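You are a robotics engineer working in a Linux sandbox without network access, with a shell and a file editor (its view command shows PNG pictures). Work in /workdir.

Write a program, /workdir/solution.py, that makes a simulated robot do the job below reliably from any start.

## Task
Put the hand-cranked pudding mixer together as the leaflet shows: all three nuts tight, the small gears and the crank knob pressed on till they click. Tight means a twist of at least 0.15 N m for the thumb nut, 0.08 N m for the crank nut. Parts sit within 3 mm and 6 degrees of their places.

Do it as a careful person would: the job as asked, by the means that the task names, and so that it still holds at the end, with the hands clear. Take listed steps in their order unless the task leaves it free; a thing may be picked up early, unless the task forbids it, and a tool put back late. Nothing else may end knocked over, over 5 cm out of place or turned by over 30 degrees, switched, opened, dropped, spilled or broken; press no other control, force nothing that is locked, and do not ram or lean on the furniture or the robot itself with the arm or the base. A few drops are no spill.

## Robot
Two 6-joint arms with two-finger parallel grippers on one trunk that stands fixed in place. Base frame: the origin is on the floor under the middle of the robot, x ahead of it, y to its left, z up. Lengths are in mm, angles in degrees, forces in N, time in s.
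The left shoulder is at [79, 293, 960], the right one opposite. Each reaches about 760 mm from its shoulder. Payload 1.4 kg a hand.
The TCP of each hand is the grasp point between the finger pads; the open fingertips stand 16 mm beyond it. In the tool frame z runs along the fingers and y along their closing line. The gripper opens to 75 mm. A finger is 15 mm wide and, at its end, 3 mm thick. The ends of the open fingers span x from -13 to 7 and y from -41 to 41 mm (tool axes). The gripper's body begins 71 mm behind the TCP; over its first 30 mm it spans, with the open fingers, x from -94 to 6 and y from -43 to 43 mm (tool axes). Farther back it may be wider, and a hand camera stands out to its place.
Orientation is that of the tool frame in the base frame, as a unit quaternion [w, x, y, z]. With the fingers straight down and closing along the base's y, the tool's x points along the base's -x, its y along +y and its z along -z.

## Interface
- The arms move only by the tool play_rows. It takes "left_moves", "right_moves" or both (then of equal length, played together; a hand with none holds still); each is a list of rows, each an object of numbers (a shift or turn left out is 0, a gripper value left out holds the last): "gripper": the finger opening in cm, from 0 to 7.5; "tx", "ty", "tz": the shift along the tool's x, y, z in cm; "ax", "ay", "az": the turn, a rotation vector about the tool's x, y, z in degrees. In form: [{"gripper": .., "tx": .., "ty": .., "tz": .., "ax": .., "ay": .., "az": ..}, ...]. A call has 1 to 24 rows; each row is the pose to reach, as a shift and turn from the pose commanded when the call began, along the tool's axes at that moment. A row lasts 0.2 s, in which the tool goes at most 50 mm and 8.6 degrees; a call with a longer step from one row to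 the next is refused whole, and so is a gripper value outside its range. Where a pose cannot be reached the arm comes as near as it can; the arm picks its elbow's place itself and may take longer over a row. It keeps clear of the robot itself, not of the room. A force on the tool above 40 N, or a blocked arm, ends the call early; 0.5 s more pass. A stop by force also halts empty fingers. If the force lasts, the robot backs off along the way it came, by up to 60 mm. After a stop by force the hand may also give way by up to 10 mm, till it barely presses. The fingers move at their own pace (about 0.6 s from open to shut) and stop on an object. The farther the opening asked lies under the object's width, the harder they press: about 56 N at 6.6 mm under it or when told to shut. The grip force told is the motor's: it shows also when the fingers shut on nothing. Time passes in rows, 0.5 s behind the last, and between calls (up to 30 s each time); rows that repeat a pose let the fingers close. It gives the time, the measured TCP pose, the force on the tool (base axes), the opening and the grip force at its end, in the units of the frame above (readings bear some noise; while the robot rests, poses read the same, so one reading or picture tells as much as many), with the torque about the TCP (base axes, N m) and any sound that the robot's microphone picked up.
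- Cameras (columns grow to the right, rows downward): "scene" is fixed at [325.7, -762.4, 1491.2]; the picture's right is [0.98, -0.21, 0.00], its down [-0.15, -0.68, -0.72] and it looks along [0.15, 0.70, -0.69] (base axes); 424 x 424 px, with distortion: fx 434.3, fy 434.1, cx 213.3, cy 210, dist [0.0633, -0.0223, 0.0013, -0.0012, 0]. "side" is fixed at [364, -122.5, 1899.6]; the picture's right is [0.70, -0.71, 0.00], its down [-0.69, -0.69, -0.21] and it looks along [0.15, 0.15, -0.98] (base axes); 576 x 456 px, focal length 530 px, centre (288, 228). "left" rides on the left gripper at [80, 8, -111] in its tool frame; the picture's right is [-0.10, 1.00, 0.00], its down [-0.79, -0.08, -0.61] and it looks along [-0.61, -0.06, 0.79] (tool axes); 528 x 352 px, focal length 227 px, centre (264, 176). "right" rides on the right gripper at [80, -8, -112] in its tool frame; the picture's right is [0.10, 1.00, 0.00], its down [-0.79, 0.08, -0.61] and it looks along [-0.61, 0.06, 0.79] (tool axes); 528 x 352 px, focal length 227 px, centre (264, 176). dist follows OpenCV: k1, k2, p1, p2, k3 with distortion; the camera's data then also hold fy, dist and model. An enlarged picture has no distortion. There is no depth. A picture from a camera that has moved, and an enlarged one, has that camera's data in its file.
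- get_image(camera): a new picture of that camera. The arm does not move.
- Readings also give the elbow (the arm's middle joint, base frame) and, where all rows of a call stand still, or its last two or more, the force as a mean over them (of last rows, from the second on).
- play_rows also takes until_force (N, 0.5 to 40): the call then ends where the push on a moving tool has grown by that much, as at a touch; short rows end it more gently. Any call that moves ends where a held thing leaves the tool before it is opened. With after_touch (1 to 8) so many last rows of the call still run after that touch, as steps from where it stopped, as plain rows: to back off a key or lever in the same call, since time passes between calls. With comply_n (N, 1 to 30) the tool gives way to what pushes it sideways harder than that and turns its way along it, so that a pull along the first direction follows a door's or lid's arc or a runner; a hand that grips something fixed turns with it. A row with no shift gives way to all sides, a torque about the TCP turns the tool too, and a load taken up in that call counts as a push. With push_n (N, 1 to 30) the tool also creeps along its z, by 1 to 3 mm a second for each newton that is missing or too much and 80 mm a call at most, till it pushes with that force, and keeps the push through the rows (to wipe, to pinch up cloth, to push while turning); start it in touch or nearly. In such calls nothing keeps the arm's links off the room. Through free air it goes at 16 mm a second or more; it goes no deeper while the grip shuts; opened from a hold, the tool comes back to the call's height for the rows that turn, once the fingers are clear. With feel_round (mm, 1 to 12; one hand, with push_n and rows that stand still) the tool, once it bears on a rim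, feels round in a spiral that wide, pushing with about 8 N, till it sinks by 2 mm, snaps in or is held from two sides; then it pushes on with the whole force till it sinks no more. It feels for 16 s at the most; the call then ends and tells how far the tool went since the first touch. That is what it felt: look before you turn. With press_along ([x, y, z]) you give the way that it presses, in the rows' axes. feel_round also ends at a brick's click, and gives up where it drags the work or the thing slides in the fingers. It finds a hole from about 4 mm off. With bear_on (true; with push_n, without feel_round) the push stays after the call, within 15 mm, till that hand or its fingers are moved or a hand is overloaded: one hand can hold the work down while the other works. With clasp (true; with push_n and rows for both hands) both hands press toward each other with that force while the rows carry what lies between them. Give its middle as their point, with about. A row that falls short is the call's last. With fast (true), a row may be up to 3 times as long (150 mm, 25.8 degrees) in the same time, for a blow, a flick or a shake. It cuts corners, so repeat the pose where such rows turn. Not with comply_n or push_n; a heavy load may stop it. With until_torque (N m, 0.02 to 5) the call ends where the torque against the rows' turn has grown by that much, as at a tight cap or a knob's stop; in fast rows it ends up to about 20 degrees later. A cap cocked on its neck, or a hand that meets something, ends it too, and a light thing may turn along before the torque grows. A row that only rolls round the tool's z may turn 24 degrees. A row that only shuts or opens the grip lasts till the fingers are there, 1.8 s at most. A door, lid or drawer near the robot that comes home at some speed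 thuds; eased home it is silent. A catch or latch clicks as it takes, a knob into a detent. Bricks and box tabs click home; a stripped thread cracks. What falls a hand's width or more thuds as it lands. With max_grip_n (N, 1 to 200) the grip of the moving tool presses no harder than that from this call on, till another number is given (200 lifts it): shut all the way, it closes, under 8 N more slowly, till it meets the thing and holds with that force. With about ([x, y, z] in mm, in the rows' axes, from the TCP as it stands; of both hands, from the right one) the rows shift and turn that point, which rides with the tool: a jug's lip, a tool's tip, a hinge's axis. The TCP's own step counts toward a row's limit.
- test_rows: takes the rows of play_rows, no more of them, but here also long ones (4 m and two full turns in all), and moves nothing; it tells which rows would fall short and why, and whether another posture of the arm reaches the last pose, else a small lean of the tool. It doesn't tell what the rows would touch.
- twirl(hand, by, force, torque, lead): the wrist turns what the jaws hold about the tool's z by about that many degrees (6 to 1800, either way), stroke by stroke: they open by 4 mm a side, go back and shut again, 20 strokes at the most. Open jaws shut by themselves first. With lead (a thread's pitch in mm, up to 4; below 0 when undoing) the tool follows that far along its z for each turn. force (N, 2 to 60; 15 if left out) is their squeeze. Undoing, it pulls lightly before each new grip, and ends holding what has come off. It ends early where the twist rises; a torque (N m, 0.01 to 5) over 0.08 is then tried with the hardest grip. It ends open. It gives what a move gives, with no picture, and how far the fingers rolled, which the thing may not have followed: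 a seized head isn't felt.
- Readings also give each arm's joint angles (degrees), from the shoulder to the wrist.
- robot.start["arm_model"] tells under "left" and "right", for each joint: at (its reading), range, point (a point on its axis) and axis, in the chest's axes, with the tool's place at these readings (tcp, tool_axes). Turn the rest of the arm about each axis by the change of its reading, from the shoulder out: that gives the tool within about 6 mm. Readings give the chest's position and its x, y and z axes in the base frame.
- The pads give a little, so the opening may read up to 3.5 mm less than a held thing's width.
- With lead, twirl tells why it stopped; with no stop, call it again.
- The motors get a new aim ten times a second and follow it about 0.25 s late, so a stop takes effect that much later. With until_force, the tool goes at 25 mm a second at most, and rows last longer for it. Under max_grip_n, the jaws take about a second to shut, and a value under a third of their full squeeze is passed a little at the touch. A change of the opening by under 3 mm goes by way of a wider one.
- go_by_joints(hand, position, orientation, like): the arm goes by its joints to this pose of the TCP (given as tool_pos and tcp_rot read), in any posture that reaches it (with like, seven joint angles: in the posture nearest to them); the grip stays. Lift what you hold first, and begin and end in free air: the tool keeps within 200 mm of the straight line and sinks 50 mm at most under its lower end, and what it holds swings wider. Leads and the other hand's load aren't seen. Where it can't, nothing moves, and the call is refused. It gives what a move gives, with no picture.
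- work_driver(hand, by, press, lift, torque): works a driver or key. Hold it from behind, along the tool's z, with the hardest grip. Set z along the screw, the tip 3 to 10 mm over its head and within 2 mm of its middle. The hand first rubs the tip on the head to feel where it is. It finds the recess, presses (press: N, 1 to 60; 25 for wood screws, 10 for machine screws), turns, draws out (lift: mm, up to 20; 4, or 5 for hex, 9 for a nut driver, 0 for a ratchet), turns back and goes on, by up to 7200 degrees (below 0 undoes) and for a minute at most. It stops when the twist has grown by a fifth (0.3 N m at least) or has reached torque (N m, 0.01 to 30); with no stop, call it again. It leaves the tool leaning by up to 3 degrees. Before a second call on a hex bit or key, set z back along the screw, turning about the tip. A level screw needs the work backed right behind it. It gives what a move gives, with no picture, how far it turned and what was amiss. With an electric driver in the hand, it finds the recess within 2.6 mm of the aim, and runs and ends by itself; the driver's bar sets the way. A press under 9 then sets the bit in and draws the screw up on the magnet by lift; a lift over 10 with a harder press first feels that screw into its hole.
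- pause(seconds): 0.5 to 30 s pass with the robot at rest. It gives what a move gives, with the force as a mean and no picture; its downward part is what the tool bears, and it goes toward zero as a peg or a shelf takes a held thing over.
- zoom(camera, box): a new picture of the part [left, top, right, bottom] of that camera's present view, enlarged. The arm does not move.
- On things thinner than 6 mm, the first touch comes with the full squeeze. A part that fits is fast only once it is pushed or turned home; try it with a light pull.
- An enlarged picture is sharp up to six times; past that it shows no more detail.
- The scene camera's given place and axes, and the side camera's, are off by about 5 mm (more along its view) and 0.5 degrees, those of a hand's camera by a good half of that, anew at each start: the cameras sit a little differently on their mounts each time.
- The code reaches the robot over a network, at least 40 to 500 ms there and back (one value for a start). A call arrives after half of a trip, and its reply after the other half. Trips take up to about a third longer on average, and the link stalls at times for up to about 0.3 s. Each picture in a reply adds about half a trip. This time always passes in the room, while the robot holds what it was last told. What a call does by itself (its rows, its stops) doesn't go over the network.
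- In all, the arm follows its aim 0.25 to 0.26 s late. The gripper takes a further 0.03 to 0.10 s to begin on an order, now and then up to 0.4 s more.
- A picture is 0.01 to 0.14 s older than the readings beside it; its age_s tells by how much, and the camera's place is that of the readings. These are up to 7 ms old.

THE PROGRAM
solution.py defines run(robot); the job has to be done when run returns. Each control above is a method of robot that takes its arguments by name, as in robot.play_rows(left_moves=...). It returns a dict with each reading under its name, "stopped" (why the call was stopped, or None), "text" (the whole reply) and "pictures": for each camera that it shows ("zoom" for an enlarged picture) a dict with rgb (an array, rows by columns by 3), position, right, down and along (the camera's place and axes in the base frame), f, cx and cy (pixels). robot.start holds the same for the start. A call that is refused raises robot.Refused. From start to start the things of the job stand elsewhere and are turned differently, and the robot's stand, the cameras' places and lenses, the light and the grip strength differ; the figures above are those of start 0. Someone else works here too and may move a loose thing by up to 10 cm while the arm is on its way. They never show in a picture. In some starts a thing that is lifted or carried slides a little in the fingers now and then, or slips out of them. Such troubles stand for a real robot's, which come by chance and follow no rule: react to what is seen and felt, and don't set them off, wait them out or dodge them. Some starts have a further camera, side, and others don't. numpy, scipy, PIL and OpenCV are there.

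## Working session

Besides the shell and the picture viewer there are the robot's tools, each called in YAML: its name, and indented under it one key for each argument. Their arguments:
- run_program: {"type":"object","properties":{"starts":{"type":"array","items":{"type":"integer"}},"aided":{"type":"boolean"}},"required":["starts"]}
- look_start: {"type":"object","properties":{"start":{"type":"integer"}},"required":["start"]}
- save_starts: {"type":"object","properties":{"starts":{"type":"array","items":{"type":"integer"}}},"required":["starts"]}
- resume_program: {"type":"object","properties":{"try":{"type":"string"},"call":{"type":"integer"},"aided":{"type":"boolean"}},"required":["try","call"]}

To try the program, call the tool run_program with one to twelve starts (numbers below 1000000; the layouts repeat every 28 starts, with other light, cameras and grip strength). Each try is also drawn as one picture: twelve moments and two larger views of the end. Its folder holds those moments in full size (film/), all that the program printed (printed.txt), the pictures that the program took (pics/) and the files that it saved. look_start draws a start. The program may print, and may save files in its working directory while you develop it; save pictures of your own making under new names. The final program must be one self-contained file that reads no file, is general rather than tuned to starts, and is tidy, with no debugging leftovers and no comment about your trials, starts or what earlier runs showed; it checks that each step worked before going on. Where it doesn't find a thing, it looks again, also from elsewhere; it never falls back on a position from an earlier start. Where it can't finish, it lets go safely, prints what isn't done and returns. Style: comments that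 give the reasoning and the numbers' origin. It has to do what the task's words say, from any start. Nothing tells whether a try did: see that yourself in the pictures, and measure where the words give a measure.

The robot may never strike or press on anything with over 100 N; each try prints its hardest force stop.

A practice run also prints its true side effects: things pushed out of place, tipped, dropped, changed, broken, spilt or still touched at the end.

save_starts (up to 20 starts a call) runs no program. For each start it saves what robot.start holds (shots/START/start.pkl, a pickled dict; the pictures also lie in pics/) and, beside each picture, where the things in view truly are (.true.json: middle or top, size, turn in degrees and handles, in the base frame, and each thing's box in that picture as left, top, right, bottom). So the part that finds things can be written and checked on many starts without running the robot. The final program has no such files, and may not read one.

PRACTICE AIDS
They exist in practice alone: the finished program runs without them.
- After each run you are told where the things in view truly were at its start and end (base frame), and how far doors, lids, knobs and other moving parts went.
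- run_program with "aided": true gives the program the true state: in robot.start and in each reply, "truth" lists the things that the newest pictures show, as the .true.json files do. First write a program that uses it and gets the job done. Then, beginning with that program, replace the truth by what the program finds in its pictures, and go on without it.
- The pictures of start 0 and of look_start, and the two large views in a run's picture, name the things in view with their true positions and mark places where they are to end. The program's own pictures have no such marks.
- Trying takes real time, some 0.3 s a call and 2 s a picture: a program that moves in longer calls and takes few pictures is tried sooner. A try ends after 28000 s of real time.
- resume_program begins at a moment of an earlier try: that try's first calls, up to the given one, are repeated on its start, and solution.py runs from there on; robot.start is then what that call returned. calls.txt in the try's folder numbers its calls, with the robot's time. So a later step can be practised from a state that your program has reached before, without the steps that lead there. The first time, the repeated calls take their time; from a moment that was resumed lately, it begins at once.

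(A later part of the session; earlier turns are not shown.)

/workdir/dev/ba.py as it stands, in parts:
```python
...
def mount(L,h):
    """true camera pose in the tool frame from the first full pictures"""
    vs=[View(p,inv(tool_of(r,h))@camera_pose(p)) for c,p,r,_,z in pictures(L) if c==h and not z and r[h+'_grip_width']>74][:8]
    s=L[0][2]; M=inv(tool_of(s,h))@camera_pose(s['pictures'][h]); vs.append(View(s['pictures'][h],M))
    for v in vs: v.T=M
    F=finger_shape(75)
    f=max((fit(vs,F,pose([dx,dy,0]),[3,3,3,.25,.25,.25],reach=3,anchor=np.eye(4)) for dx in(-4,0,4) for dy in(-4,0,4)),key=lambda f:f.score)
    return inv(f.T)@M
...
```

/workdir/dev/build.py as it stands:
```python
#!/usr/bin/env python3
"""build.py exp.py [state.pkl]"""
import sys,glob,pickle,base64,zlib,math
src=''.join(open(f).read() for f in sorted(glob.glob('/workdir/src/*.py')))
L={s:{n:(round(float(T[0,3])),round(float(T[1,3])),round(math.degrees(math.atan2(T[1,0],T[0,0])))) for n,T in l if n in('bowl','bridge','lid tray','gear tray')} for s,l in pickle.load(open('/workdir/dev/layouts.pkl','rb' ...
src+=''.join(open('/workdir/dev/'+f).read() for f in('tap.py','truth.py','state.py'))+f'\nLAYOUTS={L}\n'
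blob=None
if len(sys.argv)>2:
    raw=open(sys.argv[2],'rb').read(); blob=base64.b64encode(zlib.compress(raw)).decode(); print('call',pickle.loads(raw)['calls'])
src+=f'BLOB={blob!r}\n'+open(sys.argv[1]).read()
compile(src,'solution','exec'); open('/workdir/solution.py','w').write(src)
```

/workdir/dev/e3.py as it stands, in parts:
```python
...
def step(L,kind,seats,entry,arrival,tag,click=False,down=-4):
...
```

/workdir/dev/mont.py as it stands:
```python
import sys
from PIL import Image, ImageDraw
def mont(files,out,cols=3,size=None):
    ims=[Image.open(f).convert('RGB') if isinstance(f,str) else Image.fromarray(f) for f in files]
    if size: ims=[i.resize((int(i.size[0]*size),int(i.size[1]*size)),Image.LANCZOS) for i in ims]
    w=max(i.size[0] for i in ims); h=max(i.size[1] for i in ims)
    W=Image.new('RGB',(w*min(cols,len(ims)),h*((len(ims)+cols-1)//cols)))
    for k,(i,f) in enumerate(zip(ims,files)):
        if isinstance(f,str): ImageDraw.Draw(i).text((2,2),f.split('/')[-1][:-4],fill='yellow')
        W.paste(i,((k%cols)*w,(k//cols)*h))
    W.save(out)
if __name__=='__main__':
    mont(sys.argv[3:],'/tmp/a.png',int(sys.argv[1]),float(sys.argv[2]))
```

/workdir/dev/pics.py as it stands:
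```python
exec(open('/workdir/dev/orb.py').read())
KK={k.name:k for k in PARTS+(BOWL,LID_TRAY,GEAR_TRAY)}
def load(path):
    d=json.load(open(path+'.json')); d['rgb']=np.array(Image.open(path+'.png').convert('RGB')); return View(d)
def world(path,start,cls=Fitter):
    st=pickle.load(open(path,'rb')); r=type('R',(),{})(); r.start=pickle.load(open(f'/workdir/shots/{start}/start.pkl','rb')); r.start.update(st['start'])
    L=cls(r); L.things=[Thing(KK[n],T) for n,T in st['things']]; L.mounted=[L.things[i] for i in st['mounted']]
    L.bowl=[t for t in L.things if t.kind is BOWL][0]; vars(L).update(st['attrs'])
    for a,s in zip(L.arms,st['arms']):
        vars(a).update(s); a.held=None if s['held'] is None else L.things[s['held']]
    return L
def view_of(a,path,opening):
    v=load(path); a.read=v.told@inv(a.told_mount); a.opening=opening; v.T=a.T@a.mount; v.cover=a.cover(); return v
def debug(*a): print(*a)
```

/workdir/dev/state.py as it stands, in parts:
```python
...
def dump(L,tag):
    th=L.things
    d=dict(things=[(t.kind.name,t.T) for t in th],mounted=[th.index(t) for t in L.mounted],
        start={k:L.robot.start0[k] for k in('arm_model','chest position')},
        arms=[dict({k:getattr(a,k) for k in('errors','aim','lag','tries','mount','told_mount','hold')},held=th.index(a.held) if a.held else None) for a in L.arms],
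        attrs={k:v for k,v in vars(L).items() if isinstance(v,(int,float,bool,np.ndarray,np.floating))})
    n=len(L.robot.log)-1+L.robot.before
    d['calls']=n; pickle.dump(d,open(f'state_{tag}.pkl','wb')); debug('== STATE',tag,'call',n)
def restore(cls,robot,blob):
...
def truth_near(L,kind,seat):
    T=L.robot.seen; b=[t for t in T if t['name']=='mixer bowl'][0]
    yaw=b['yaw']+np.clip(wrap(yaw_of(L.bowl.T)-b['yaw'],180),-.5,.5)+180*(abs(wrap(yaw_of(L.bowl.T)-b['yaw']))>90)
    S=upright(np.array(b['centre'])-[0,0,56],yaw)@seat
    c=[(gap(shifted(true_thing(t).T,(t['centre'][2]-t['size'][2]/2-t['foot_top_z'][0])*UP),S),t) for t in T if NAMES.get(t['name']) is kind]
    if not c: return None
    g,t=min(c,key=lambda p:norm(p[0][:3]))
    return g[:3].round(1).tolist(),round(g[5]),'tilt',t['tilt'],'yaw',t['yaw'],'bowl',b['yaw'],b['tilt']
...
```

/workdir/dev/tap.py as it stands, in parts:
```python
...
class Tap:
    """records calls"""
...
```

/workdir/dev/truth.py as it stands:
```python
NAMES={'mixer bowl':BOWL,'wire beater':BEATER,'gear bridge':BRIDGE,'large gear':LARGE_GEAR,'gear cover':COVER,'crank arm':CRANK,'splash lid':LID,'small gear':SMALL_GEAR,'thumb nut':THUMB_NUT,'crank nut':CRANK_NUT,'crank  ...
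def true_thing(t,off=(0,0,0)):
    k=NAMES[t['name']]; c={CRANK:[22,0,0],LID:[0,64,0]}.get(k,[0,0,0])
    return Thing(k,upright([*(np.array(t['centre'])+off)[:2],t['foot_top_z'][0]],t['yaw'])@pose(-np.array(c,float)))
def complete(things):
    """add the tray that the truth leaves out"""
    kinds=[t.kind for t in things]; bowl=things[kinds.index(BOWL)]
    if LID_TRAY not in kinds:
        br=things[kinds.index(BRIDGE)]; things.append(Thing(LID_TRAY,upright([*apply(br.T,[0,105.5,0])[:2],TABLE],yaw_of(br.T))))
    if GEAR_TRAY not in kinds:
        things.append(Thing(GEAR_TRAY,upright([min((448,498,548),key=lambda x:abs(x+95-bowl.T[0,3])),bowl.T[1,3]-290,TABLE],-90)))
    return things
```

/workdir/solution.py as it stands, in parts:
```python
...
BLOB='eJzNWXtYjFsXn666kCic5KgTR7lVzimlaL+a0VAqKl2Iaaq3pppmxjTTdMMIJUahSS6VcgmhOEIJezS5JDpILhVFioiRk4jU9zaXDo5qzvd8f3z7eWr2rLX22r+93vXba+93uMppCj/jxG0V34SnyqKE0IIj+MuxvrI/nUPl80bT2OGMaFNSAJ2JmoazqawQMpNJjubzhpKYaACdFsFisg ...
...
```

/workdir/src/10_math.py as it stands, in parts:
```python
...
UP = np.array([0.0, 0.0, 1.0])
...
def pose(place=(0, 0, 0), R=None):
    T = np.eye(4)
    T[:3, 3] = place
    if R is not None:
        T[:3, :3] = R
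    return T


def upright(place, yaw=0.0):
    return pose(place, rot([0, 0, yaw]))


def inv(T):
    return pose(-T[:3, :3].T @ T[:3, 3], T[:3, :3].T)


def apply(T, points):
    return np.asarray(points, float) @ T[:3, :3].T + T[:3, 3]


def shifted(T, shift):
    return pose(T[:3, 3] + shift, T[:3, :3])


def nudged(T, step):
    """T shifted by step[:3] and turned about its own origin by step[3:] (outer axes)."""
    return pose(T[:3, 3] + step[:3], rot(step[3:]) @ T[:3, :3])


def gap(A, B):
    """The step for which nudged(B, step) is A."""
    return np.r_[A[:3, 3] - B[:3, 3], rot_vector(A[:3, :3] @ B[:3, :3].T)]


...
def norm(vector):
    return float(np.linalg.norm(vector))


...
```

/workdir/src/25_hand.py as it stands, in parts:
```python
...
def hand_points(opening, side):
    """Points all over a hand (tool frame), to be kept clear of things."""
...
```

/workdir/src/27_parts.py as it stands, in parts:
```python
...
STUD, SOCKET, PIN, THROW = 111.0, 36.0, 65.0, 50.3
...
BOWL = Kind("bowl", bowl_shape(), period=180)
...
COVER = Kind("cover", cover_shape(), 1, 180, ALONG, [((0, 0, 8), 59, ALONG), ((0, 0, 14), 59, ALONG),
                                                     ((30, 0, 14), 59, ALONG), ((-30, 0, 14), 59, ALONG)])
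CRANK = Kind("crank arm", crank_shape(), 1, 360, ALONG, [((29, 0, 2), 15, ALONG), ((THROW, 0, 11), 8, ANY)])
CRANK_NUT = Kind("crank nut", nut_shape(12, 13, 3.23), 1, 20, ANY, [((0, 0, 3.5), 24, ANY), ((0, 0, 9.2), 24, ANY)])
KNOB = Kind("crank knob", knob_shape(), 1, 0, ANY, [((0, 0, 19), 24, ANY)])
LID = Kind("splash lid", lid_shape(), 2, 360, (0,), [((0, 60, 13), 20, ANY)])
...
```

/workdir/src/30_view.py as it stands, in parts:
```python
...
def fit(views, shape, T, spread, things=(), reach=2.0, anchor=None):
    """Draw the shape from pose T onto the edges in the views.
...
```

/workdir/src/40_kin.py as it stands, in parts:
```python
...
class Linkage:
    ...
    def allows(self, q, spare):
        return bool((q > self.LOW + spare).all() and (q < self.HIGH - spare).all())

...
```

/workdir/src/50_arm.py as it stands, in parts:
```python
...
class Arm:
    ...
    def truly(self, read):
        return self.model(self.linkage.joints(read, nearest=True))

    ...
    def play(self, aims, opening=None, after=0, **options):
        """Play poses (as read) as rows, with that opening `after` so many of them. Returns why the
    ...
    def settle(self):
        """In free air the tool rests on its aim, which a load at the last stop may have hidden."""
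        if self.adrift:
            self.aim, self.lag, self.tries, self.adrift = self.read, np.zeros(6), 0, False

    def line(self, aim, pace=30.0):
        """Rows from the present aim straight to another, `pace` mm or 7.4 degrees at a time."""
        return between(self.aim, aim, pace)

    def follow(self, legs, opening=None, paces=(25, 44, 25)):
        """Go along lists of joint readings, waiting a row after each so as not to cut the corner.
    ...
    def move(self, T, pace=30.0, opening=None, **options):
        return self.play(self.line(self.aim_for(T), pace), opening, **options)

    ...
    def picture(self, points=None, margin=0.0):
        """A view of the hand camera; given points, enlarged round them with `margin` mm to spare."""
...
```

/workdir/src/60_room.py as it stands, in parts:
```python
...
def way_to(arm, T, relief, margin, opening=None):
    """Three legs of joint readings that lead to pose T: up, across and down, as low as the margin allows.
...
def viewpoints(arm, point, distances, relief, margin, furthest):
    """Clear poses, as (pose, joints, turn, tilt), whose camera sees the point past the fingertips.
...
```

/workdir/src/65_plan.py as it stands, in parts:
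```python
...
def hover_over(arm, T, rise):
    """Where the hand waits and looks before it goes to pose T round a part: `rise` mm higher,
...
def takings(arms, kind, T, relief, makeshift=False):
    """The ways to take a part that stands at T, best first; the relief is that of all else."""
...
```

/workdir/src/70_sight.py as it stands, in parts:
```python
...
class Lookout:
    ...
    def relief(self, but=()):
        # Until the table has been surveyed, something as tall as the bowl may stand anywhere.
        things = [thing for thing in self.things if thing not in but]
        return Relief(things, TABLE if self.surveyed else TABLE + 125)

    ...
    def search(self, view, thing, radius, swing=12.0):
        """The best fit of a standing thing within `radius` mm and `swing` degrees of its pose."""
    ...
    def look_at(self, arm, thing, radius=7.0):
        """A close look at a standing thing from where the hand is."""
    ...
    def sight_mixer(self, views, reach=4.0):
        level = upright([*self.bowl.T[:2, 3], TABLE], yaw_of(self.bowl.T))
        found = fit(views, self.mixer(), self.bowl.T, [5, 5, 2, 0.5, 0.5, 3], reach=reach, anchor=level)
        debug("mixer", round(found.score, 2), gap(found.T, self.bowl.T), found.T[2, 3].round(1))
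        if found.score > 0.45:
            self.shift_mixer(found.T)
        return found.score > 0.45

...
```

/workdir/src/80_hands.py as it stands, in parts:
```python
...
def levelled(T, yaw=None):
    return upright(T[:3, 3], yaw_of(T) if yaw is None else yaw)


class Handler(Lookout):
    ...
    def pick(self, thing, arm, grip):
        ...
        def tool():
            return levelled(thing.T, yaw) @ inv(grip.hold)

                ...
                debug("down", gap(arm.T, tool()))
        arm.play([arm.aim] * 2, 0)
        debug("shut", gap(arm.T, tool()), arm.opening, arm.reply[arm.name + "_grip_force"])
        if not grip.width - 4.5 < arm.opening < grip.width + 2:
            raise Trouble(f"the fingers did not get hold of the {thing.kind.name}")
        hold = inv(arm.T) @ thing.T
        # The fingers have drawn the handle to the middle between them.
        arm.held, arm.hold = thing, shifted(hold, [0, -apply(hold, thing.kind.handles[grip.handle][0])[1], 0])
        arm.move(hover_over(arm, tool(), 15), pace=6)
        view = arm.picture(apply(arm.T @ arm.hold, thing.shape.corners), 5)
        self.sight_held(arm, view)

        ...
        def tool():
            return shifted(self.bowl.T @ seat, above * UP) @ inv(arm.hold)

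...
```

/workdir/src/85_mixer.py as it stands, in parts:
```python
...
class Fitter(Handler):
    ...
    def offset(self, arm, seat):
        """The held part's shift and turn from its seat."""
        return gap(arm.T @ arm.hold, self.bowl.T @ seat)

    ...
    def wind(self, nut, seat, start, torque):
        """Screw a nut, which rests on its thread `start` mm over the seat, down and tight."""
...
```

```bash
cd /workdir; d=$(ls -d runs/* | tail -1); echo $d; cut -c1-190 $d/debug.txt | grep -v "^held\|^align" | head -150
```

```text
runs/029_start2
TRIAL 0 [0.28 0.66 0.  ] 0.4956556142750807
mixer 0.35 [-0.07 -6.85  5.44 -0.52 -0.25  0.63] 725.0
  to 2.5 3.5 8 [-0.72 -0.44  8.43  4.03 -7.21  0.91] [3.1 2.4 5.9]
  to -4 3.5 8 [ 2.97  2.87  6.23  4.06 -6.91  1.01] [ 1.1 -0.3  0.2]
  to -4 3.5 4 [ 2.88  2.75  5.16  1.91 -3.39  0.84] [-5.1 -5.8 -2.1]
  to -4 3.5 0 [ 3.04  2.55  7.43  0.   -0.32  0.93] [-5.  -6.   0.9]
  to -1 -3 0 [ 2.36  2.1   5.84 -0.02 -0.74  0.84] [ 0.5 -0.1 11.9]
  to 0 -6 0 [ 2.7   2.17  4.68  0.   -1.25  1.  ] [ 0.8 -1.  14.6]
mixer 0.41 [-3.14 -6.12  2.79 -1.58  0.41  1.65] 722.4
  at [-2.25  3.21  4.56  1.31 -0.33  1.11] ([0.1, 1.6, 7.0], 0, 'tilt', 2, 'yaw', 77.0, 'bowl', -103.0, 0)
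TRIAL 1 [-1.04  0.72  0.  ] 0.6695618585460169
mixer 0.47 [-0.01  0.73  0.79  0.57 -0.53  0.12] 720.4
  to 2.5 3.5 8 [-2.55  1.73  7.8  -4.03 -7.29  0.57] [1.  1.7 5.6]
  to -4 3.5 8 [ 1.92 -1.46  5.68 -3.96 -7.2   0.57] [-3.  -3.7 -1.4]
  to -4 3.5 4 [ 2.15 -0.94  5.64 -2.2  -4.26  0.7 ] [-4.2 -4.9 -0.4]
  to -4 3.5 0 [ 2.53 -1.04  6.46 -0.01 -0.64  0.71] [1.2 0.  2.9]
  to -1 -3 0 [ 2.35 -1.03  4.63  0.03 -1.14  0.79] [1.4 1.  9.5]
  to 0 -6 0 [ 2.81 -0.03  3.26 -0.19 -1.56  0.84] [ 1.9 -0.1 12.2]
mixer 0.39 [-2.83 -8.24  3.06 -1.3   0.69  1.  ] 723.5
  at [ 0.12  2.78  3.52  1.42 -0.55  0.98] ([1.4, 1.5, 7.0], 0, 'tilt', 3, 'yaw', 78.0, 'bowl', -103.0, 0)
TRIAL 2 [-0.43  0.46  0.  ] 0.5468585942791135
mixer 0.37 [-0.28 -7.49  4.49 -0.84  0.3   1.09] 724.9
  to 2.5 3.5 8 [-2.23 -0.73  8.1   3.77 -7.31  0.39] [2.1 1.6 6.2]
  to -4 3.5 8 [ 0.69  0.2   7.44  3.8  -7.2   0.64] [-5.3 -6.2  5.3]
  to -4 3.5 4 [ 0.88  0.2   7.59  1.68 -3.44  0.67] [-3.6 -4.7  3.3]
  to -4 3.5 0 [ 1.12  0.35  8.13 -0.62 -0.48  0.81] [-2.9 -5.2  2.4]
  to -1 -3 0 [ 0.4  -0.82  6.54 -0.74 -0.68  0.7 ] [-4.1 -3.   9.5]
  to 0 -6 0 [ 0.57 -0.92  5.06 -0.95 -0.95  0.59] [ 1.   0.3 14.9]
mixer 0.4 [-2.89 -6.81  1.84 -1.47  0.91  0.88] 722.2
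  at [ 0.09  0.07  6.84 -1.98  0.55  0.66] ([1.1, -0.4, 9.0], 0, 'tilt', 1, 'yaw', 77.0, 'bowl', -103.0, 0)
TRIAL 3 [0.24 0.02 0.  ] 0.8200694799186704
mixer 0.45 [-0.27  0.46 -0.18 -0.4   0.09  0.37] 720.2
  to 2.5 3.5 8 [-1.61  1.49  8.09 -3.95 -7.16  0.78] [-3.4 -2.1  5. ]
  to -4 3.5 8 [-0.34  0.1   8.03 -3.5  -6.46  0.69] [-4.1 -2.8  5.8]
  to -4 3.5 4 [ 0.46  0.59  7.78 -1.48 -3.55  0.82] [-4.4 -4.9  4.6]
  to -4 3.5 0 [ 2.4   0.2   7.79  0.27 -0.29  0.81] [-4.1 -5.   2.6]
  to -1 -3 0 [ 2.   -0.78  5.67 -0.15 -1.02  0.81] [ 1.6  2.1 12.6]
  to 0 -6 0 [ 1.96 -0.24  4.69 -0.28 -1.35  0.79] [ 0.   0.5 15. ]
mixer 0.39 [-2.26 -7.71  1.82 -1.62  0.88  1.02] 722.0
  at [-0.2   1.78  6.19 -1.47 -0.82  0.66] ([0.4, 1.5, 9.0], 0, 'tilt', 2, 'yaw', 78.0, 'bowl', -103.0, 0)
TRIAL 4 [-0.59 -0.13  0.  ] -0.7231789690199674
mixer 0.39 [ 0.66 -0.79 -0.2  -0.41  1.24 -2.09] 720.0
  to 2.5 3.5 8 [-2.27 -0.78  8.26  3.75 -7.38 -0.35] [2.6 1.5 8.5]
  to -4 3.5 8 [ 1.59  0.43  7.49  3.73 -7.19 -0.35] [-3.5 -4.   3.5]
  to -4 3.5 4 [ 2.59  0.73  4.31  2.14 -3.93 -0.65] [-4.9 -4.4 -0.3]
  to -4 3.5 0 [ 2.88  0.96  6.33  0.13 -0.55 -0.54] [-4.1 -6.3  2.1]
  to -1 -3 0 [ 2.44  0.89  4.56  0.48 -1.27 -0.66] [ 1.  -0.5 11.4]
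  to 0 -6 0 [ 2.47  0.83  3.54  0.42 -1.7  -0.59] [-0.2 -1.  12.8]
mixer 0.39 [-3.09 -8.31  2.46 -1.61  0.97  1.42] 722.7
  at [-0.68  2.62  3.5   1.67  0.41 -0.57] ([0.7, 1.7, 7.0], -1, 'tilt', 3, 'yaw', 76.0, 'bowl', -103.0, 0)
TRIAL 5 [0.48 0.03 0.  ] -0.4386851264476329
mixer 0.41 [-1.62 -6.65  4.25 -2.52  1.22  0.98] 724.5
  to 2.5 3.5 8 [-1.16  0.98  8.15 -4.17 -7.14 -0.58] [1.1 0.4 9.5]
  to -4 3.5 8 [-0.49 -0.17  7.38 -3.63 -6.33 -0.71] [-4.8 -4.4  8.1]
  to -4 3.5 4 [ 0.34  0.12  7.75 -1.44 -3.25 -0.64] [-0.4 -2.1  6.6]
  to -4 3.5 0 [ 2.57 -0.9   6.51  0.16 -0.48 -0.45] [-4.1 -4.9  2.9]
  to -1 -3 0 [ 2.83 -0.04  4.5   0.1  -1.07 -0.31] [ 0.5 -1.  11.2]
  to 0 -6 0 [ 3.03  0.2   3.78 -0.02 -1.25 -0.42] [ 0.1 -2.2 14.9]
mixer 0.35 [-2.85 -6.24  1.33 -1.68  0.89  0.39] 721.6
  at [-0.11  3.21  3.66  1.02  0.22 -0.23] ([1.1, 1.6, 8.0], 0, 'tilt', 2, 'yaw', 77.0, 'bowl', -103.0, 0)
```

```bash
cd /workdir; cd runs/029_start2/pics; ls *.png | tr '\n' ' '; grep -n "" ../calls.txt | sed -n '647,680p' | tr '\n' ';'; python3 ../../../dev/mont.py 2 1.0 $(ls *zoom.png | sed -n '3p;5p;7p;11p')
```

```text
719_left.png 720_right.png 723_right.png 724_zoom.png 732_right.png 733_zoom.png 737_right.png 738_zoom.png 747_right.png 748_zoom.png 752_right.png 753_zoom.png 761_right.png 762_zoom.png 766_right.png 767_zoom.png 775_right.png 776_zoom.png 780_right.png 781_zoom.png 789_right.png 790_zoom.png 795_right.png 796_zoom.png 804_right.png 805_zoom.png 647:647 1086.5 s pause;648:648 1086.8 s get_image;649:649 1087.1 s get_image;650:650 1088.9 s play_rows;651:651 1090.4 s play_rows;652:652 1090.7 s get_image;653:653 1091.0 s zoom;654:654 1093.0 s play_rows;655:655 1095.1 s play_rows;656:656 1096.8 s play_rows;657:657 1097.9 s play_rows;658:658 1099.0 s play_rows;659:659 1100.6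 s play_rows;660:660 1101.7 s play_rows;661:661 1101.9 s get_image;662:662 1102.2 s zoom;663:663 1105.0 s play_rows;664:664 1106.7 s play_rows;665:665 1108.2 s play_rows;666:666 1108.4 s get_image;667:667 1108.7 s zoom;668:668 1110.7 s play_rows;669:669 1112.8 s play_rows;670:670 1114.6 s play_rows;671:671 1115.7 s play_rows;672:672 1116.9 s play_rows;673:673 1118.4 s play_rows;674:674 1119.6 s play_rows;675:675 1119.9 s get_image;676:676 1120.2 s zoom;677:677 1123.0 s play_rows;678:678 1124.7 s play_rows;679:679 1126.2 s play_rows;680:680 1126.4 s get_image;
```

View /tmp/a.png

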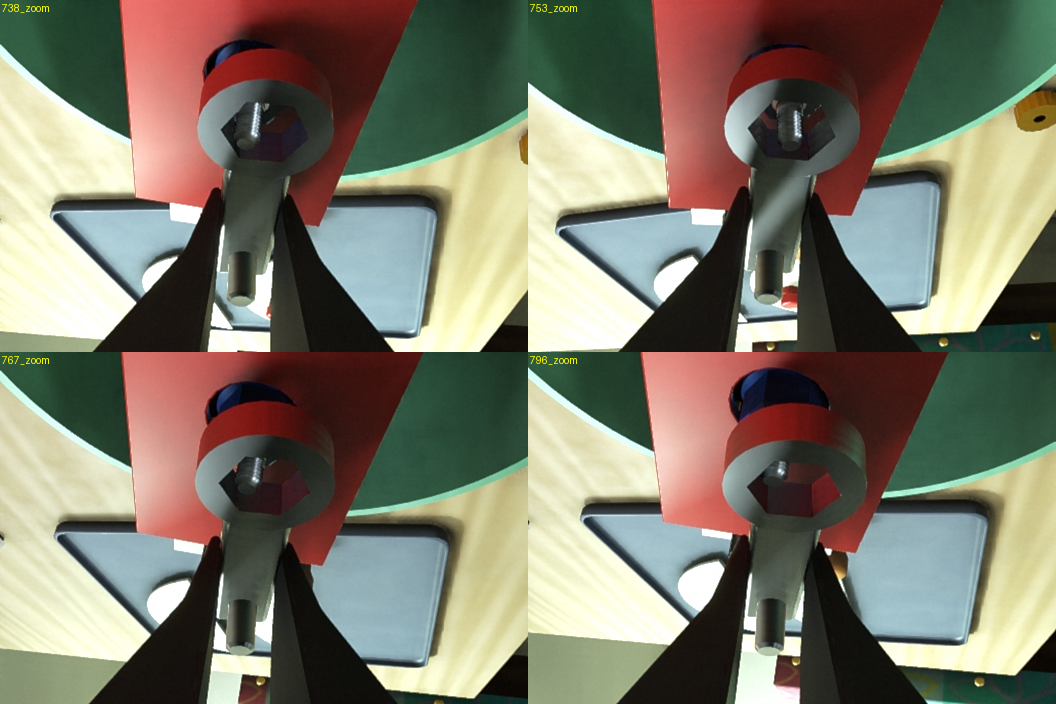

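```bash
cd /workdir; cat > dev/e5.py <<'E'
def run(robot):
    robot=Tap(robot); L=restore(Fitter,robot,BLOB); arm=L.arms[1]; left=L.arms[0]
    seat=upright([0,0,122.5],180); S=L.bowl.T@seat
    arm.aim=arm.read
    def tell(t):
        robot.get_image(camera='right'); debug(t,L.offset(arm,seat),arm.force,arm.reply['right_moment'],truth_near(L,CRANK,seat))
    tell('start')
    p=S[:3,3]+8*UP
    o=[o for o in viewpoints(left,p,(260,300,340),L.relief(),15,L.furthest) if apply(o[0],hand_points(75,1))[:,1].min()>p[1]+60 or apply(o[0],hand_points(75,1))[:,0].max()<p[0]-100]
    T=min(o,key=lambda o:abs(apply(o[0],left.mount[:3,3])[2]-p[2])+3*abs((apply(o[0],left.mount[:3,3])-p)@S[:3,0])*.2)[0]
    debug(apply(T,left.mount[:3,3])-p)
    left.follow(way_to(left,T,L.relief(),15)); left.picture(p[None],30)
    def wig(v,n=2):
        A=arm.aim; c=arm.read@arm.hold
        rows=[nudged(c,np.r_[0,0,0,np.array(v)*s])@inv(c)@A for s in(1,1,-1,-1)*n+(0,0)]
        arm.play(rows); tell(f'wig {v}')
    wig([0,0,4]); wig(S[:3,1]*3); wig(S[:3,0]*3); left.picture(p[None],30)
    arm.play(arm.line(shifted(arm.aim,-10*UP),2)); tell('push'); left.picture(p[None],30)
    wig(S[:3,1]*3); 
    arm.play(arm.line(shifted(arm.aim,18*UP),3)[:4]); tell('relax')
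    arm.play([arm.aim]*3,30); tell('open'); left.picture(p[None],30)
E
python3 - <<'E'
import pickle
d=pickle.load(open('/workdir/runs/028_start2/state_crank_over.pkl','rb')); d['calls']=676; pickle.dump(d,open('/tmp/s.pkl','wb'))
E
python3 dev/build.py dev/e5.py /tmp/s.pkl
```

```text
call 676
```

resume_program:
  try: "029_start2"
  call: 676
  aided: true

```text
start 2: the program ran to its end; ended at 1146 s after 23 calls; force stops 0; side effects: none; picture: runs/030_start2/film.png
truly, at the start (base frame, mm): mixer bowl middle [549.0, 99.0, 776.0], turned -90.0 degrees; wire beater middle [616.0, -82.0, 772.0], turned -59.0 degrees; wire beater middle [322.0, -326.0, 776.0], turned -131.0 degrees; gear bridge middle [382.0, 428.0, 751.0], turned -85.0 degrees; large gear middle [673.0, -215.0, 737.0], turned -26.0 degrees; gear cover middle [442.0, -217.0, 735.0], turned 117.0 degrees; crank arm middle [591.0, -408.0, 731.0], turned -11.0 degrees; splash lid middle [476.0, 469.0, 738.0], turned -85.0 degrees; splash lid middle [574.0, 477.0, 738.0], turned -85.0 degrees; small gear middle [280.0, -150.0, 728.0], turned 27.0 degrees; small gear middle [375.0, 66.0, 728.0], turned -178.0 degrees; thumb nut middle [570.0, -307.0, 731.0], turned -76.0 degrees; thumb nut middle [308.0, -41.0, 727.0], turned 119.0 degrees; crank nut middle [304.0, 227.0, 726.0], turned 118.0 degrees; crank knob middle [383.0, 146.0, 738.0], turned -130.0 degrees; grey gear tray middle [448.0, -196.0, 732.0], turned -90.0 degrees
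truly, at the end (base frame, mm): mixer bowl middle [433.0, 52.0, 776.0], turned -103.0 degrees; wire beater middle [426.0, 16.0, 779.0], turned -177.0 degrees; gear bridge middle [434.0, 51.0, 837.0], turned -103.0 degrees; large gear middle [434.0, 51.0, 835.0], turned 17.0 degrees; gear cover middle [434.0, 51.0, 829.0], turned -103.0 degrees; crank arm middle [439.0, 74.0, 854.0], turned 77.0 degrees; splash lid middle [476.0, 469.0, 738.0], turned -85.0 degrees; splash lid middle [574.0, 477.0, 738.0], turned -85.0 degrees; thumb nut middle [408.0, -57.0, 825.0], turned -42.0 degrees; thumb nut middle [458.0, 160.0, 825.0], turned 157.0 degrees; crank nut middle [304.0, 227.0, 726.0], turned 118.0 degrees; crank knob middle [450.0, 335.0, 742.0], turned -40.0 degrees; grey gear tray middle [448.0, -196.0, 732.0], turned -90.0 degrees; mixer leaflet middle [812.0, 146.0, 853.0], turned -87.0 degrees; grey lid tray middle [487.0, 437.0, 726.0], turned -85.0 degrees
```

```bash
cd /workdir; d=$(ls -d runs/* | tail -1); echo $d; cut -c1-230 $d/debug.txt | head -50; cd $d/pics;  python3 ../../../dev/mont.py 2 1.0 $(ls *zoom.png | tail -4)
```

```text
runs/030_start2
start [-0.67  2.2   4.32  1.66 -1.44  0.36] [ 0.3  0.4 11.1] [0.16, 0.04, 0.04] ([1.4, 1.5, 7.0], 1, 'tilt', 3, 'yaw', 78.0, 'bowl', -103.0, 0)
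[-268.47   40.65  127.28]
wig [0, 0, 4] [-0.72  1.64  0.09  1.01 -1.86 -0.12] [-1.3 -1.1  4.5] [-0.18, 0.04, -0.08] ([1.1, 1.6, 1.0], 0, 'tilt', 3, 'yaw', 77.0, 'bowl', -103.0, 0)
wig [-2.93  0.65  0.01] [-0.67  1.48 -0.06  1.4  -1.44  0.11] [-4.9 -4.5  2.2] [-0.1, 0.08, 0.01] ([1.1, 1.6, 2.0], 0, 'tilt', 3, 'yaw', 77.0, 'bowl', -103.0, 0)
wig [0.65 2.93 0.01] [ 0.36  0.96 -0.36  1.09 -2.    0.18] [-4.1 -4.3  3.9] [-0.14, 0.04, -0.02] ([1.4, 1.5, 1.0], 1, 'tilt', 3, 'yaw', 78.0, 'bowl', -103.0, 0)
push [ 0.42  0.83 -4.12  1.43 -2.05  0.26] [ 0.4  1.2 14.6] [-0.37, 0.24, -0.07] ([1.1, 1.6, 0.0], 0, 'tilt', 1, 'yaw', 77.0, 'bowl', -103.0, 0)
wig [-2.93  0.65  0.01] [-0.49  2.87 -4.86  1.92 -1.2   0.24] [-3.6 -5.5  9.3] [0.27, 0.01, -0.03] ([2.1, 1.6, 0.0], 0, 'tilt', 2, 'yaw', 77.0, 'bowl', -103.0, 0)
relax [-1.32  2.07 -1.06  1.19 -1.    0.1 ] [-2.9 -4.  -0.8] [0.07, 0.02, -0.01] ([1.1, 0.6, 1.0], 0, 'tilt', 3, 'yaw', 77.0, 'bowl', -103.0, 0)
open [-2.52  0.46 -2.83  0.88 -0.79  0.04] [2.7 1.9 0.9] [0.01, 0.02, 0.03] ([1.1, 0.6, 0.0], 0, 'tilt', 2, 'yaw', 77.0, 'bowl', -103.0, 0)
```

View /tmp/a.png

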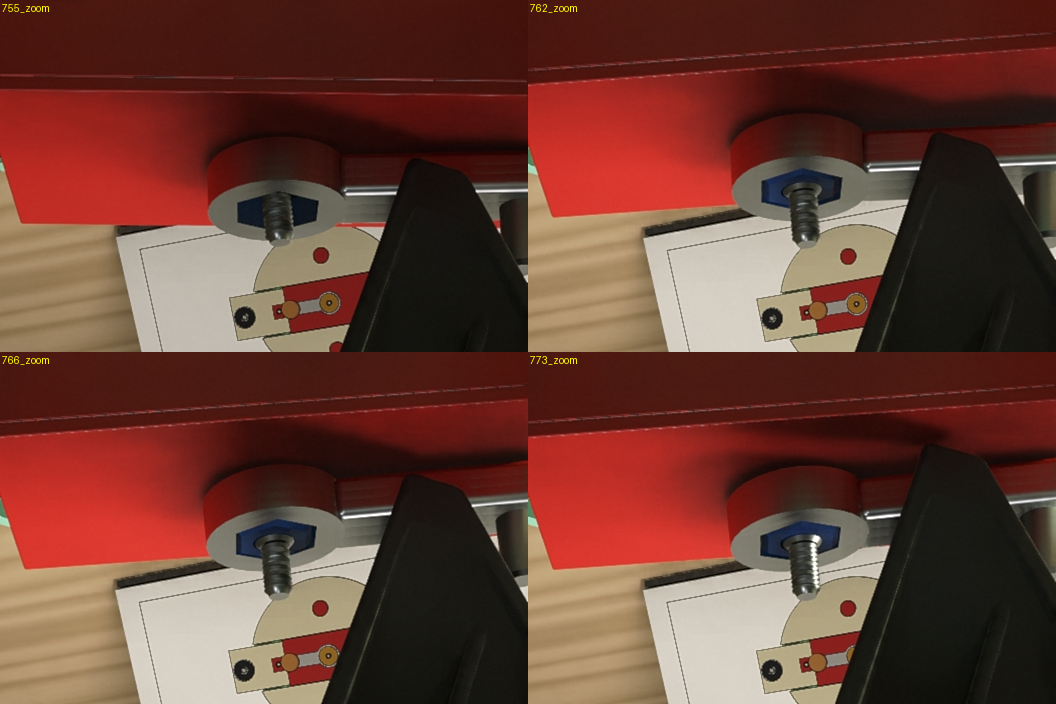

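```bash
cd /workdir; cat > /tmp/t.py <<'E'
exec(open('/workdir/dev/pics.py').read())
L=world('/workdir/runs/026_start2/state_cover.pkl',2); a=L.arms[1]
v=view_of(a,'/workdir/runs/028_start2/pics/704_right',73)
cov=[t for t in L.mounted if t.kind is COVER][0]
cr=[t for t in L.things if t.kind is CRANK][0]
mv=takings([a],CRANK,cr.T,L.relief([cr]))[0]
T=hover_over(a,cr.T@inv(mv.grip.hold),mv.grip.rise)
legs=way_to(a,T,L.relief(),15,mv.grip.gape); print([len(l) for l in legs])
a.adrift=True
def play(aims,opening,after):
    print(after)
    for A in aims[:8]: print(gap(A,a.aim), apply(inv(cov.T)@a.truly(A),hand_points(73,-1))[:,2].min())
a.play=play; a.follow(legs,29)
E
python3 /tmp/t.py; sed -n '631,640p' runs/028_start2/calls.txt
```

```text
[9, 50, 24]
3
[-0.09 -0.36 22.47 -0.01  0.04  0.01] 45.449001434038294
[-0.04 -0.68 44.97 -0.01  0.04  0.01] 67.95178811047077
[-0.04 -0.68 44.97 -0.01  0.04  0.01] 67.95178811047077
[ 28.52 -30.2   44.85  -0.04  -0.02  -7.33] 68.17688928134501
[ 54.74 -61.98  44.73  -0.03  -0.09 -14.68] 68.36891673075701
[ 78.45 -95.84  44.6    0.01  -0.19 -22.03] 68.52190496502814
[  99.49 -131.57   44.46    0.1    -0.31  -29.39] 68.63044954130163
[ 117.72 -168.98   44.32    0.22   -0.46  -36.75] 68.68972866428763
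631 1062.8 s zoom
632 1064.1 s pause
633 1064.3 s get_image
634 1064.6 s get_image
635 1064.9 s zoom
636 1070.5 s play_rows
637 1072.0 s play_rows
638 1072.2 s zoom
639 1073.9 s play_rows
640 1075.4 s play_rows
```

```bash
cd /workdir; grep "^mixer" runs/028_start2/debug.txt | head -4; cat > /tmp/t.py <<'E'
exec(open('/workdir/dev/pics.py').read())
L=world('/workdir/runs/026_start2/state_cover.pkl',2); a=L.arms[1]
cov=[t for t in L.mounted if t.kind is COVER][0]
ims=[]
for f,op in(('704_right',73),('719_right',15)):
    v=view_of(a,'/workdir/runs/028_start2/pics/'+f,op)
    b=fit([v],BOWL.shape,L.bowl.T,[5,5,5,1,1,3],[(t.shape,t.T) for t in L.mounted],reach=4)
    c=max((fit([v],COVER.shape,shifted(cov.T,z*UP),[3,3,3,1,1,3],reach=3) for z in(0,3,6)),key=lambda f:f.score)
    print(f,b.score,c.score,gap(inv(b.T)@c.T,inv(L.bowl.T)@cov.T))
    ims.append(v.rgb)
mont(ims,'/tmp/a.png',2,1.4)
E
python3 /tmp/t.py; ls runs/028_start2/film
```

```text
mixer 0.45 [-0.37  1.26  0.83  0.6  -0.83  0.67] 720.4
mixer 0.36 [-0.91 -6.69  5.28 -0.58 -0.03  0.85] 724.9
mixer 0.39 [-1.96 -6.49  3.75 -1.18  0.37  1.38] 723.4
mixer 0.37 [-1.58 -5.63  5.43 -0.43  0.08  0.86] 725.0
704_right 0.7429548723327999 0.7909870588965311 [-0.67  1.1   5.47 -0.21  4.56 -0.57]
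719_right 0.6716941836749464 0.741886118717439 [-0.69  1.08  5.76 -0.78  4.48  0.28]
00_1062s.png
01_1062s.png
02_1062s.png
03_1118s.png
04_1118s.png
05_1118s.png
06_1118s.png
07_1118s.png
08_1118s.png
09_1167s.png
10_1167s.png
11_1167s.png
```

View /tmp/a.png

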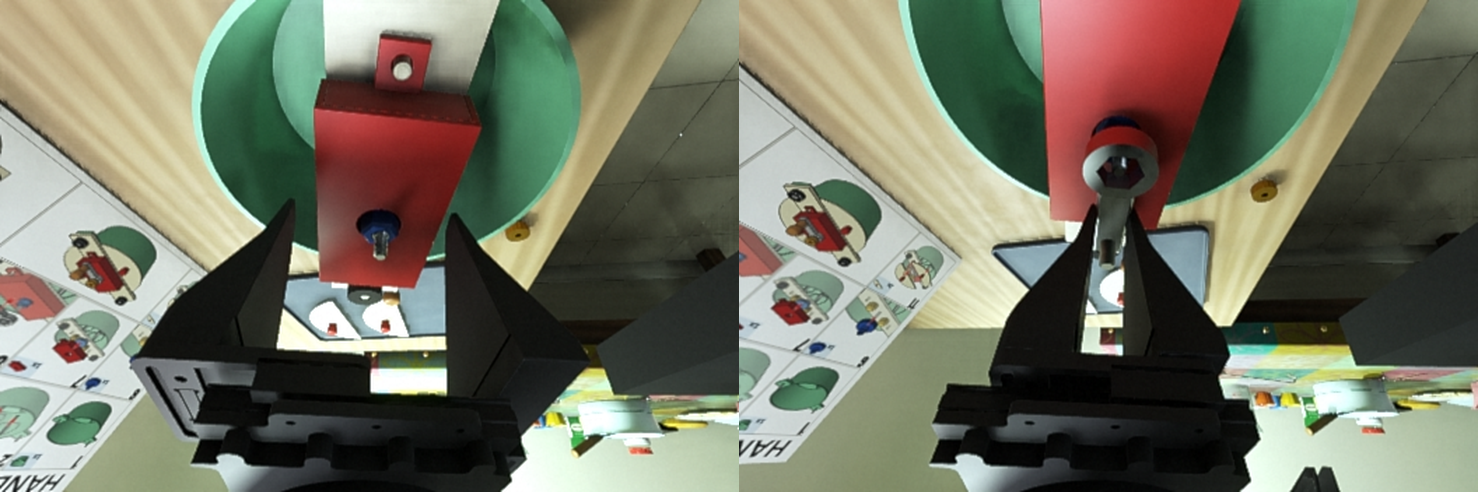

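```bash
cd /workdir; python3 - <<'E'
import pickle
d=pickle.load(open('/workdir/runs/028_start2/state_crank_over.pkl','rb')); d['calls']=699; pickle.dump(d,open('/tmp/s.pkl','wb'))
s=open('/workdir/dev/e3.py').read()
head=s[:s.index('def run(robot)')]
open('/workdir/dev/e6.py','w').write(head+'''def run(robot):
    robot=Tap(robot); L=restore(Fitter,robot,BLOB); arm=L.arms[1]
    for a in L.arms: a.adrift=True; a.settle()
    cr=arm.held; arm.held=None; cs=upright([0,0,122.5],180); cr.T=L.bowl.T@cs; L.mounted.append(cr)
    arm.move(shifted(arm.T,35*UP),8); L.sight_mixer([arm.picture()]); L.look_at(arm,cr,3); dump(L,'crank')
    nut,seat=step(L,CRANK_NUT,[pose([0,0,132])],11.5,11.5,'cnut_on',down=3)
    L.wind(nut,seat,(inv(L.bowl.T@seat)@nut.T)[2,3],0.11); dump(L,'cnut')
    arm=min(L.arms,key=lambda a:norm(a.T[:3,3]-cr.T[:3,3]))
    v=arm.picture(apply(cr.T,cr.shape.corners),20); f=L.search(v,cr,2,60); debug('crank',f.score,gap(f.T,cr.T),truth_near(L,CRANK,cs)); cr.T=f.T
    step(L,KNOB,[levelled(inv(L.bowl.T)@cr.T)@pose([THROW,0,7.8])],15,15,'knob',True)
    seats=[upright([0,0,84.5],y) for y in(0,180)]
    lid,s=step(L,LID,seats,5.5,37,'lid0')
    step(L,LID,[s@upright([0,0,0],180)],5.5,37,'lid1')
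''')
E
python3 dev/build.py dev/e6.py /tmp/s.pkl; tail -1 runs/030_start2/calls.txt
```

```text
call 699
699 1145.4 s zoom
```

resume_program:
  try: "030_start2"
  call: 699
  aided: true

```text
start 2: the program crashed; ended at 1209 s after 52 calls; force stops 0; side effects: none; picture: runs/031_start2/film.png
truly, at the start (base frame, mm): mixer bowl middle [549.0, 99.0, 776.0], turned -90.0 degrees; wire beater middle [616.0, -82.0, 772.0], turned -59.0 degrees; wire beater middle [322.0, -326.0, 776.0], turned -131.0 degrees; gear bridge middle [382.0, 428.0, 751.0], turned -85.0 degrees; large gear middle [673.0, -215.0, 737.0], turned -26.0 degrees; gear cover middle [442.0, -217.0, 735.0], turned 117.0 degrees; crank arm middle [591.0, -408.0, 731.0], turned -11.0 degrees; splash lid middle [476.0, 469.0, 738.0], turned -85.0 degrees; splash lid middle [574.0, 477.0, 738.0], turned -85.0 degrees; small gear middle [280.0, -150.0, 728.0], turned 27.0 degrees; small gear middle [375.0, 66.0, 728.0], turned -178.0 degrees; thumb nut middle [570.0, -307.0, 731.0], turned -76.0 degrees; thumb nut middle [308.0, -41.0, 727.0], turned 119.0 degrees; crank nut middle [304.0, 227.0, 726.0], turned 118.0 degrees; crank knob middle [383.0, 146.0, 738.0], turned -130.0 degrees; grey gear tray middle [448.0, -196.0, 732.0], turned -90.0 degrees
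truly, at the end (base frame, mm): mixer bowl middle [433.0, 52.0, 776.0], turned -103.0 degrees; wire beater middle [441.0, 87.0, 779.0], turned -27.0 degrees; wire beater middle [425.0, 17.0, 779.0], turned -177.0 degrees; gear bridge middle [433.0, 51.0, 837.0], turned -103.0 degrees; large gear middle [433.0, 51.0, 835.0], turned 17.0 degrees; gear cover middle [433.0, 51.0, 829.0], turned -103.0 degrees; crank arm middle [438.0, 74.0, 854.0], turned 77.0 degrees; splash lid middle [476.0, 469.0, 738.0], turned -85.0 degrees; splash lid middle [574.0, 477.0, 738.0], turned -85.0 degrees; thumb nut middle [408.0, -56.0, 825.0], turned -42.0 degrees; thumb nut middle [458.0, 160.0, 825.0], turned 157.0 degrees; crank nut middle [433.0, 51.0, 866.0], turned 137.0 degrees; crank knob middle [450.0, 335.0, 742.0], turned -40.0 degrees; grey gear tray middle [448.0, -196.0, 732.0], turned -90.0 degrees; mixer leaflet middle [812.0, 146.0, 853.0], turned -87.0 degrees; grey lid tray middle [487.0, 437.0, 726.0], turned -85.0 degrees
Traceback (most recent call last):
  File "solution.py", line 2013, in run
    nut,seat=step(L,CRANK_NUT,[pose([0,0,132])],11.5,11.5,'cnut_on',down=3)
             ~~~~^^^^^^^^^^^^^^^^^^^^^^^^^^^^^^^^^^^^^^^^^^^^^^^^^^^^^^^^^^
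  File "solution.py", line 2007, in step
    return finish(L,arm,grip,seat,tag),seat
           ~~~~~~^^^^^^^^^^^^^^^^^^^^^
  File "solution.py", line 1996, in finish
    th=arm.held; L.let_go(arm,grip); L.mounted.append(th); th.T=L.bowl.T@seat
                 ~~~~~~~~^^^^^^^^^^
  File "solution.py", line 1600, in let_go
    arm.move(hover_over(arm, arm.T, grip.rise), pace=8)
    ~~~~~~~~^^^^^^^^^^^^^^^^^^^^^^^^^^^^^^^^^^^^^^^^^^^
  File "solution.py", line 979, in move
    return self.play(self.line(self.aim_for(T), pace), opening, **options)
                               ~~~~~~~~~~~~^^^
  File "solution.py", line 976, in aim_for
    return nudged(self.reading_for(T), -self.lag)
                  ~~~~~~~~~~~~~~~~^^^
  File "solution.py", line 919, in reading_for
    q = self.joints_for(T, spare=0.0)
  File "solution.py", line 912, in joints_for
    q = self.linkage.joints(inv(self.base_error()) @ T @ pose(R=rot(-self.errors[18:])))
                            ~~~~~~~~~~~~~~~~~~~~~~~^~~
ValueError: matmul: Input operand 1 does not have enough dimensions (has 0, gufunc core with signature (n?,k),(k,m?)->(n?,m?) requires 1)
```

```bash
cd /workdir; d=$(ls -d runs/* | tail -1); echo $d; cut -c1-200 $d/debug.txt | grep -v "^held\|^align\|^mixer 0.[6-9]\|^down" | head -150
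```

```text
runs/031_start2
look crank arm 0.81 [-0.33  0.29 -0.46 -0.76  0.94  0.6 ]
== STATE crank call 705
FETCH crank nut [298. 233. 720.] left 0 0.2
look crank nut 0.79 [-2.86 -1.4   1.52  0.09  0.11 -9.37]
look crank nut 0.75 [ 0.2   0.22  0.13  0.08 -0.05 -0.02]
shut [ 1.05  0.06 -1.16 -0.08 -0.2   0.33] 22.1 57.2
== STATE cnut_on_over call 717
mixer 0.58 [-0.43  0.49  3.04  0.84  0.4   0.32] 722.8
mixer 0.58 [-0.65 -0.93 -1.11 -0.06 -0.36 -0.32] 721.7
  lower 4.5 [-0.37  0.2  10.62 -0.13  0.06  0.39] [ 5.  -2.1  8.8]
mixer 0.58 [ 0.22  1.29 -0.51  0.24  0.41  0.26] 721.1
  at [-1.54 -0.36 11.79 -0.36 -0.45  0.15] true ([-0.0, -3.0, 11.5], 10, 'tilt', 0, 'yaw', 138.0, 'bowl', -103.0, 0)
STUCK
mixer 0.58 [-0.29 -1.33  1.8  -0.12 -0.04 -0.18] 722.9
  lower 4.5 [ 0.62  0.1   9.68 -0.26 -0.35  0.07] [ 4.8 -2.2  7.7]
mixer 0.59 [-0.72  0.19 -1.52  0.06  0.16  0.01] 721.4
  at [ 0.92  0.14 11.71 -0.26 -0.52  0.01] true ([2.0, -2.0, 11.5], 9, 'tilt', 0, 'yaw', 137.0, 'bowl', -103.0, 0)
STUCK
mixer 0.57 [ 0.4  -0.23  0.89 -0.06 -0.13 -0.02] 722.3
  lower 4.5 [-0.98  1.18  6.41  0.08  0.07 -0.04] [ 6.3 -3.7  4.5]
mixer 0.59 [-0.03 -0.3  -0.22 -0.09 -0.02 -0.02] 722.1
  at [-0.71  1.16  7.25 -0.35 -0.34  0.01] true ([-0.0, -1.0, 7.5], 9, 'tilt', 0, 'yaw', 137.0, 'bowl', -103.0, 0)
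  lower 3 [-0.98  1.29  6.33 -0.26 -0.29 -0.04] [0.7 0.5 1.8]
mixer 0.59 [-0.32  0.11 -0.42  0.04  0.06 -0.02] 721.7
  end [-0.71  1.14  7.25 -0.37 -0.32 -0.01] ([-0.0, -1.0, 7.5], 9, 'tilt', 0, 'yaw', 137.0, 'bowl', -103.0, 0)
```

```bash
cd /workdir; tail -1 runs/031_start2/calls.txt; python3 - <<'E'
import pickle
p='src/80_hands.py'; s=open(p).read()
s=s.replace('''        arm.move(hover_over(arm, arm.T, grip.rise), pace=8)
''','''        self.withdraw(arm, grip.rise)

    def withdraw(self, arm, rise):
        """Straight up, or as far as the arm's reach allows."""
        for height in np.arange(rise, 0, -4):
            hover = hover_over(arm, arm.T, height)
            if hover is not None:
                arm.move(hover, pace=8)
                return
''')
s=s.replace("        arm.move(hover_over(arm, tool(), 15), pace=6)\n","        self.withdraw(arm, 15)\n")
open(p,'w').write(s)
d=pickle.load(open('/workdir/runs/031_start2/state_cnut_on_over.pkl','rb')); d['calls']=751; pickle.dump(d,open('/tmp/s.pkl','wb'))
s=open('/workdir/dev/e6.py').read()
a=s.index('    cr=arm.held'); b=s.index('    L.wind(')
s=s[:a]+'''    arm=L.arms[0]; cr=[t for t in L.mounted if t.kind is CRANK][0]; cs=upright([0,0,122.5],180)
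    nut=arm.held; arm.held=None; seat=pose([0,0,132]); nut.T=shifted(L.bowl.T@seat,7.5*UP); L.mounted.append(nut)
    L.withdraw(arm,24); L.sight_mixer([arm.picture()]); L.look_at(arm,nut,3); dump(L,'cnut_on')
'''+s[b:]
open('/workdir/dev/e7.py','w').write(s)
E
python3 dev/build.py dev/e7.py /tmp/s.pkl
```

```text
751 1209.2 s play_rows
call 751
```

resume_program:
  try: "031_start2"
  call: 751
  aided: true

```text
start 2: the program ran to its end; ended at 1582 s after 207 calls; force stops 0; side effects: none; picture: runs/032_start2/film.png
truly, at the start (base frame, mm): mixer bowl middle [549.0, 99.0, 776.0], turned -90.0 degrees; wire beater middle [616.0, -82.0, 772.0], turned -59.0 degrees; wire beater middle [322.0, -326.0, 776.0], turned -131.0 degrees; gear bridge middle [382.0, 428.0, 751.0], turned -85.0 degrees; large gear middle [673.0, -215.0, 737.0], turned -26.0 degrees; gear cover middle [442.0, -217.0, 735.0], turned 117.0 degrees; crank arm middle [591.0, -408.0, 731.0], turned -11.0 degrees; splash lid middle [476.0, 469.0, 738.0], turned -85.0 degrees; splash lid middle [574.0, 477.0, 738.0], turned -85.0 degrees; small gear middle [280.0, -150.0, 728.0], turned 27.0 degrees; small gear middle [375.0, 66.0, 728.0], turned -178.0 degrees; thumb nut middle [570.0, -307.0, 731.0], turned -76.0 degrees; thumb nut middle [308.0, -41.0, 727.0], turned 119.0 degrees; crank nut middle [304.0, 227.0, 726.0], turned 118.0 degrees; crank knob middle [383.0, 146.0, 738.0], turned -130.0 degrees; grey gear tray middle [448.0, -196.0, 732.0], turned -90.0 degrees
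truly, at the end (base frame, mm): mixer bowl middle [434.0, 52.0, 776.0], turned -103.0 degrees; gear bridge middle [434.0, 51.0, 837.0], turned -103.0 degrees; gear cover middle [433.0, 51.0, 829.0], turned -103.0 degrees; crank arm middle [438.0, 75.0, 853.0], turned 79.0 degrees; splash lid middle [373.0, 68.0, 818.0], turned 77.0 degrees; splash lid middle [496.0, 38.0, 818.0], turned -102.0 degrees; thumb nut middle [408.0, -57.0, 825.0], turned -42.0 degrees; thumb nut middle [459.0, 160.0, 825.0], turned 157.0 degrees; crank nut middle [434.0, 51.0, 860.0], turned 144.0 degrees; crank knob middle [443.0, 101.0, 868.0], turned -69.0 degrees; grey gear tray middle [448.0, -196.0, 732.0], turned -90.0 degrees; mixer leaflet middle [812.0, 146.0, 853.0], turned -87.0 degrees; grey lid tray middle [487.0, 437.0, 726.0], turned -85.0 degrees
```

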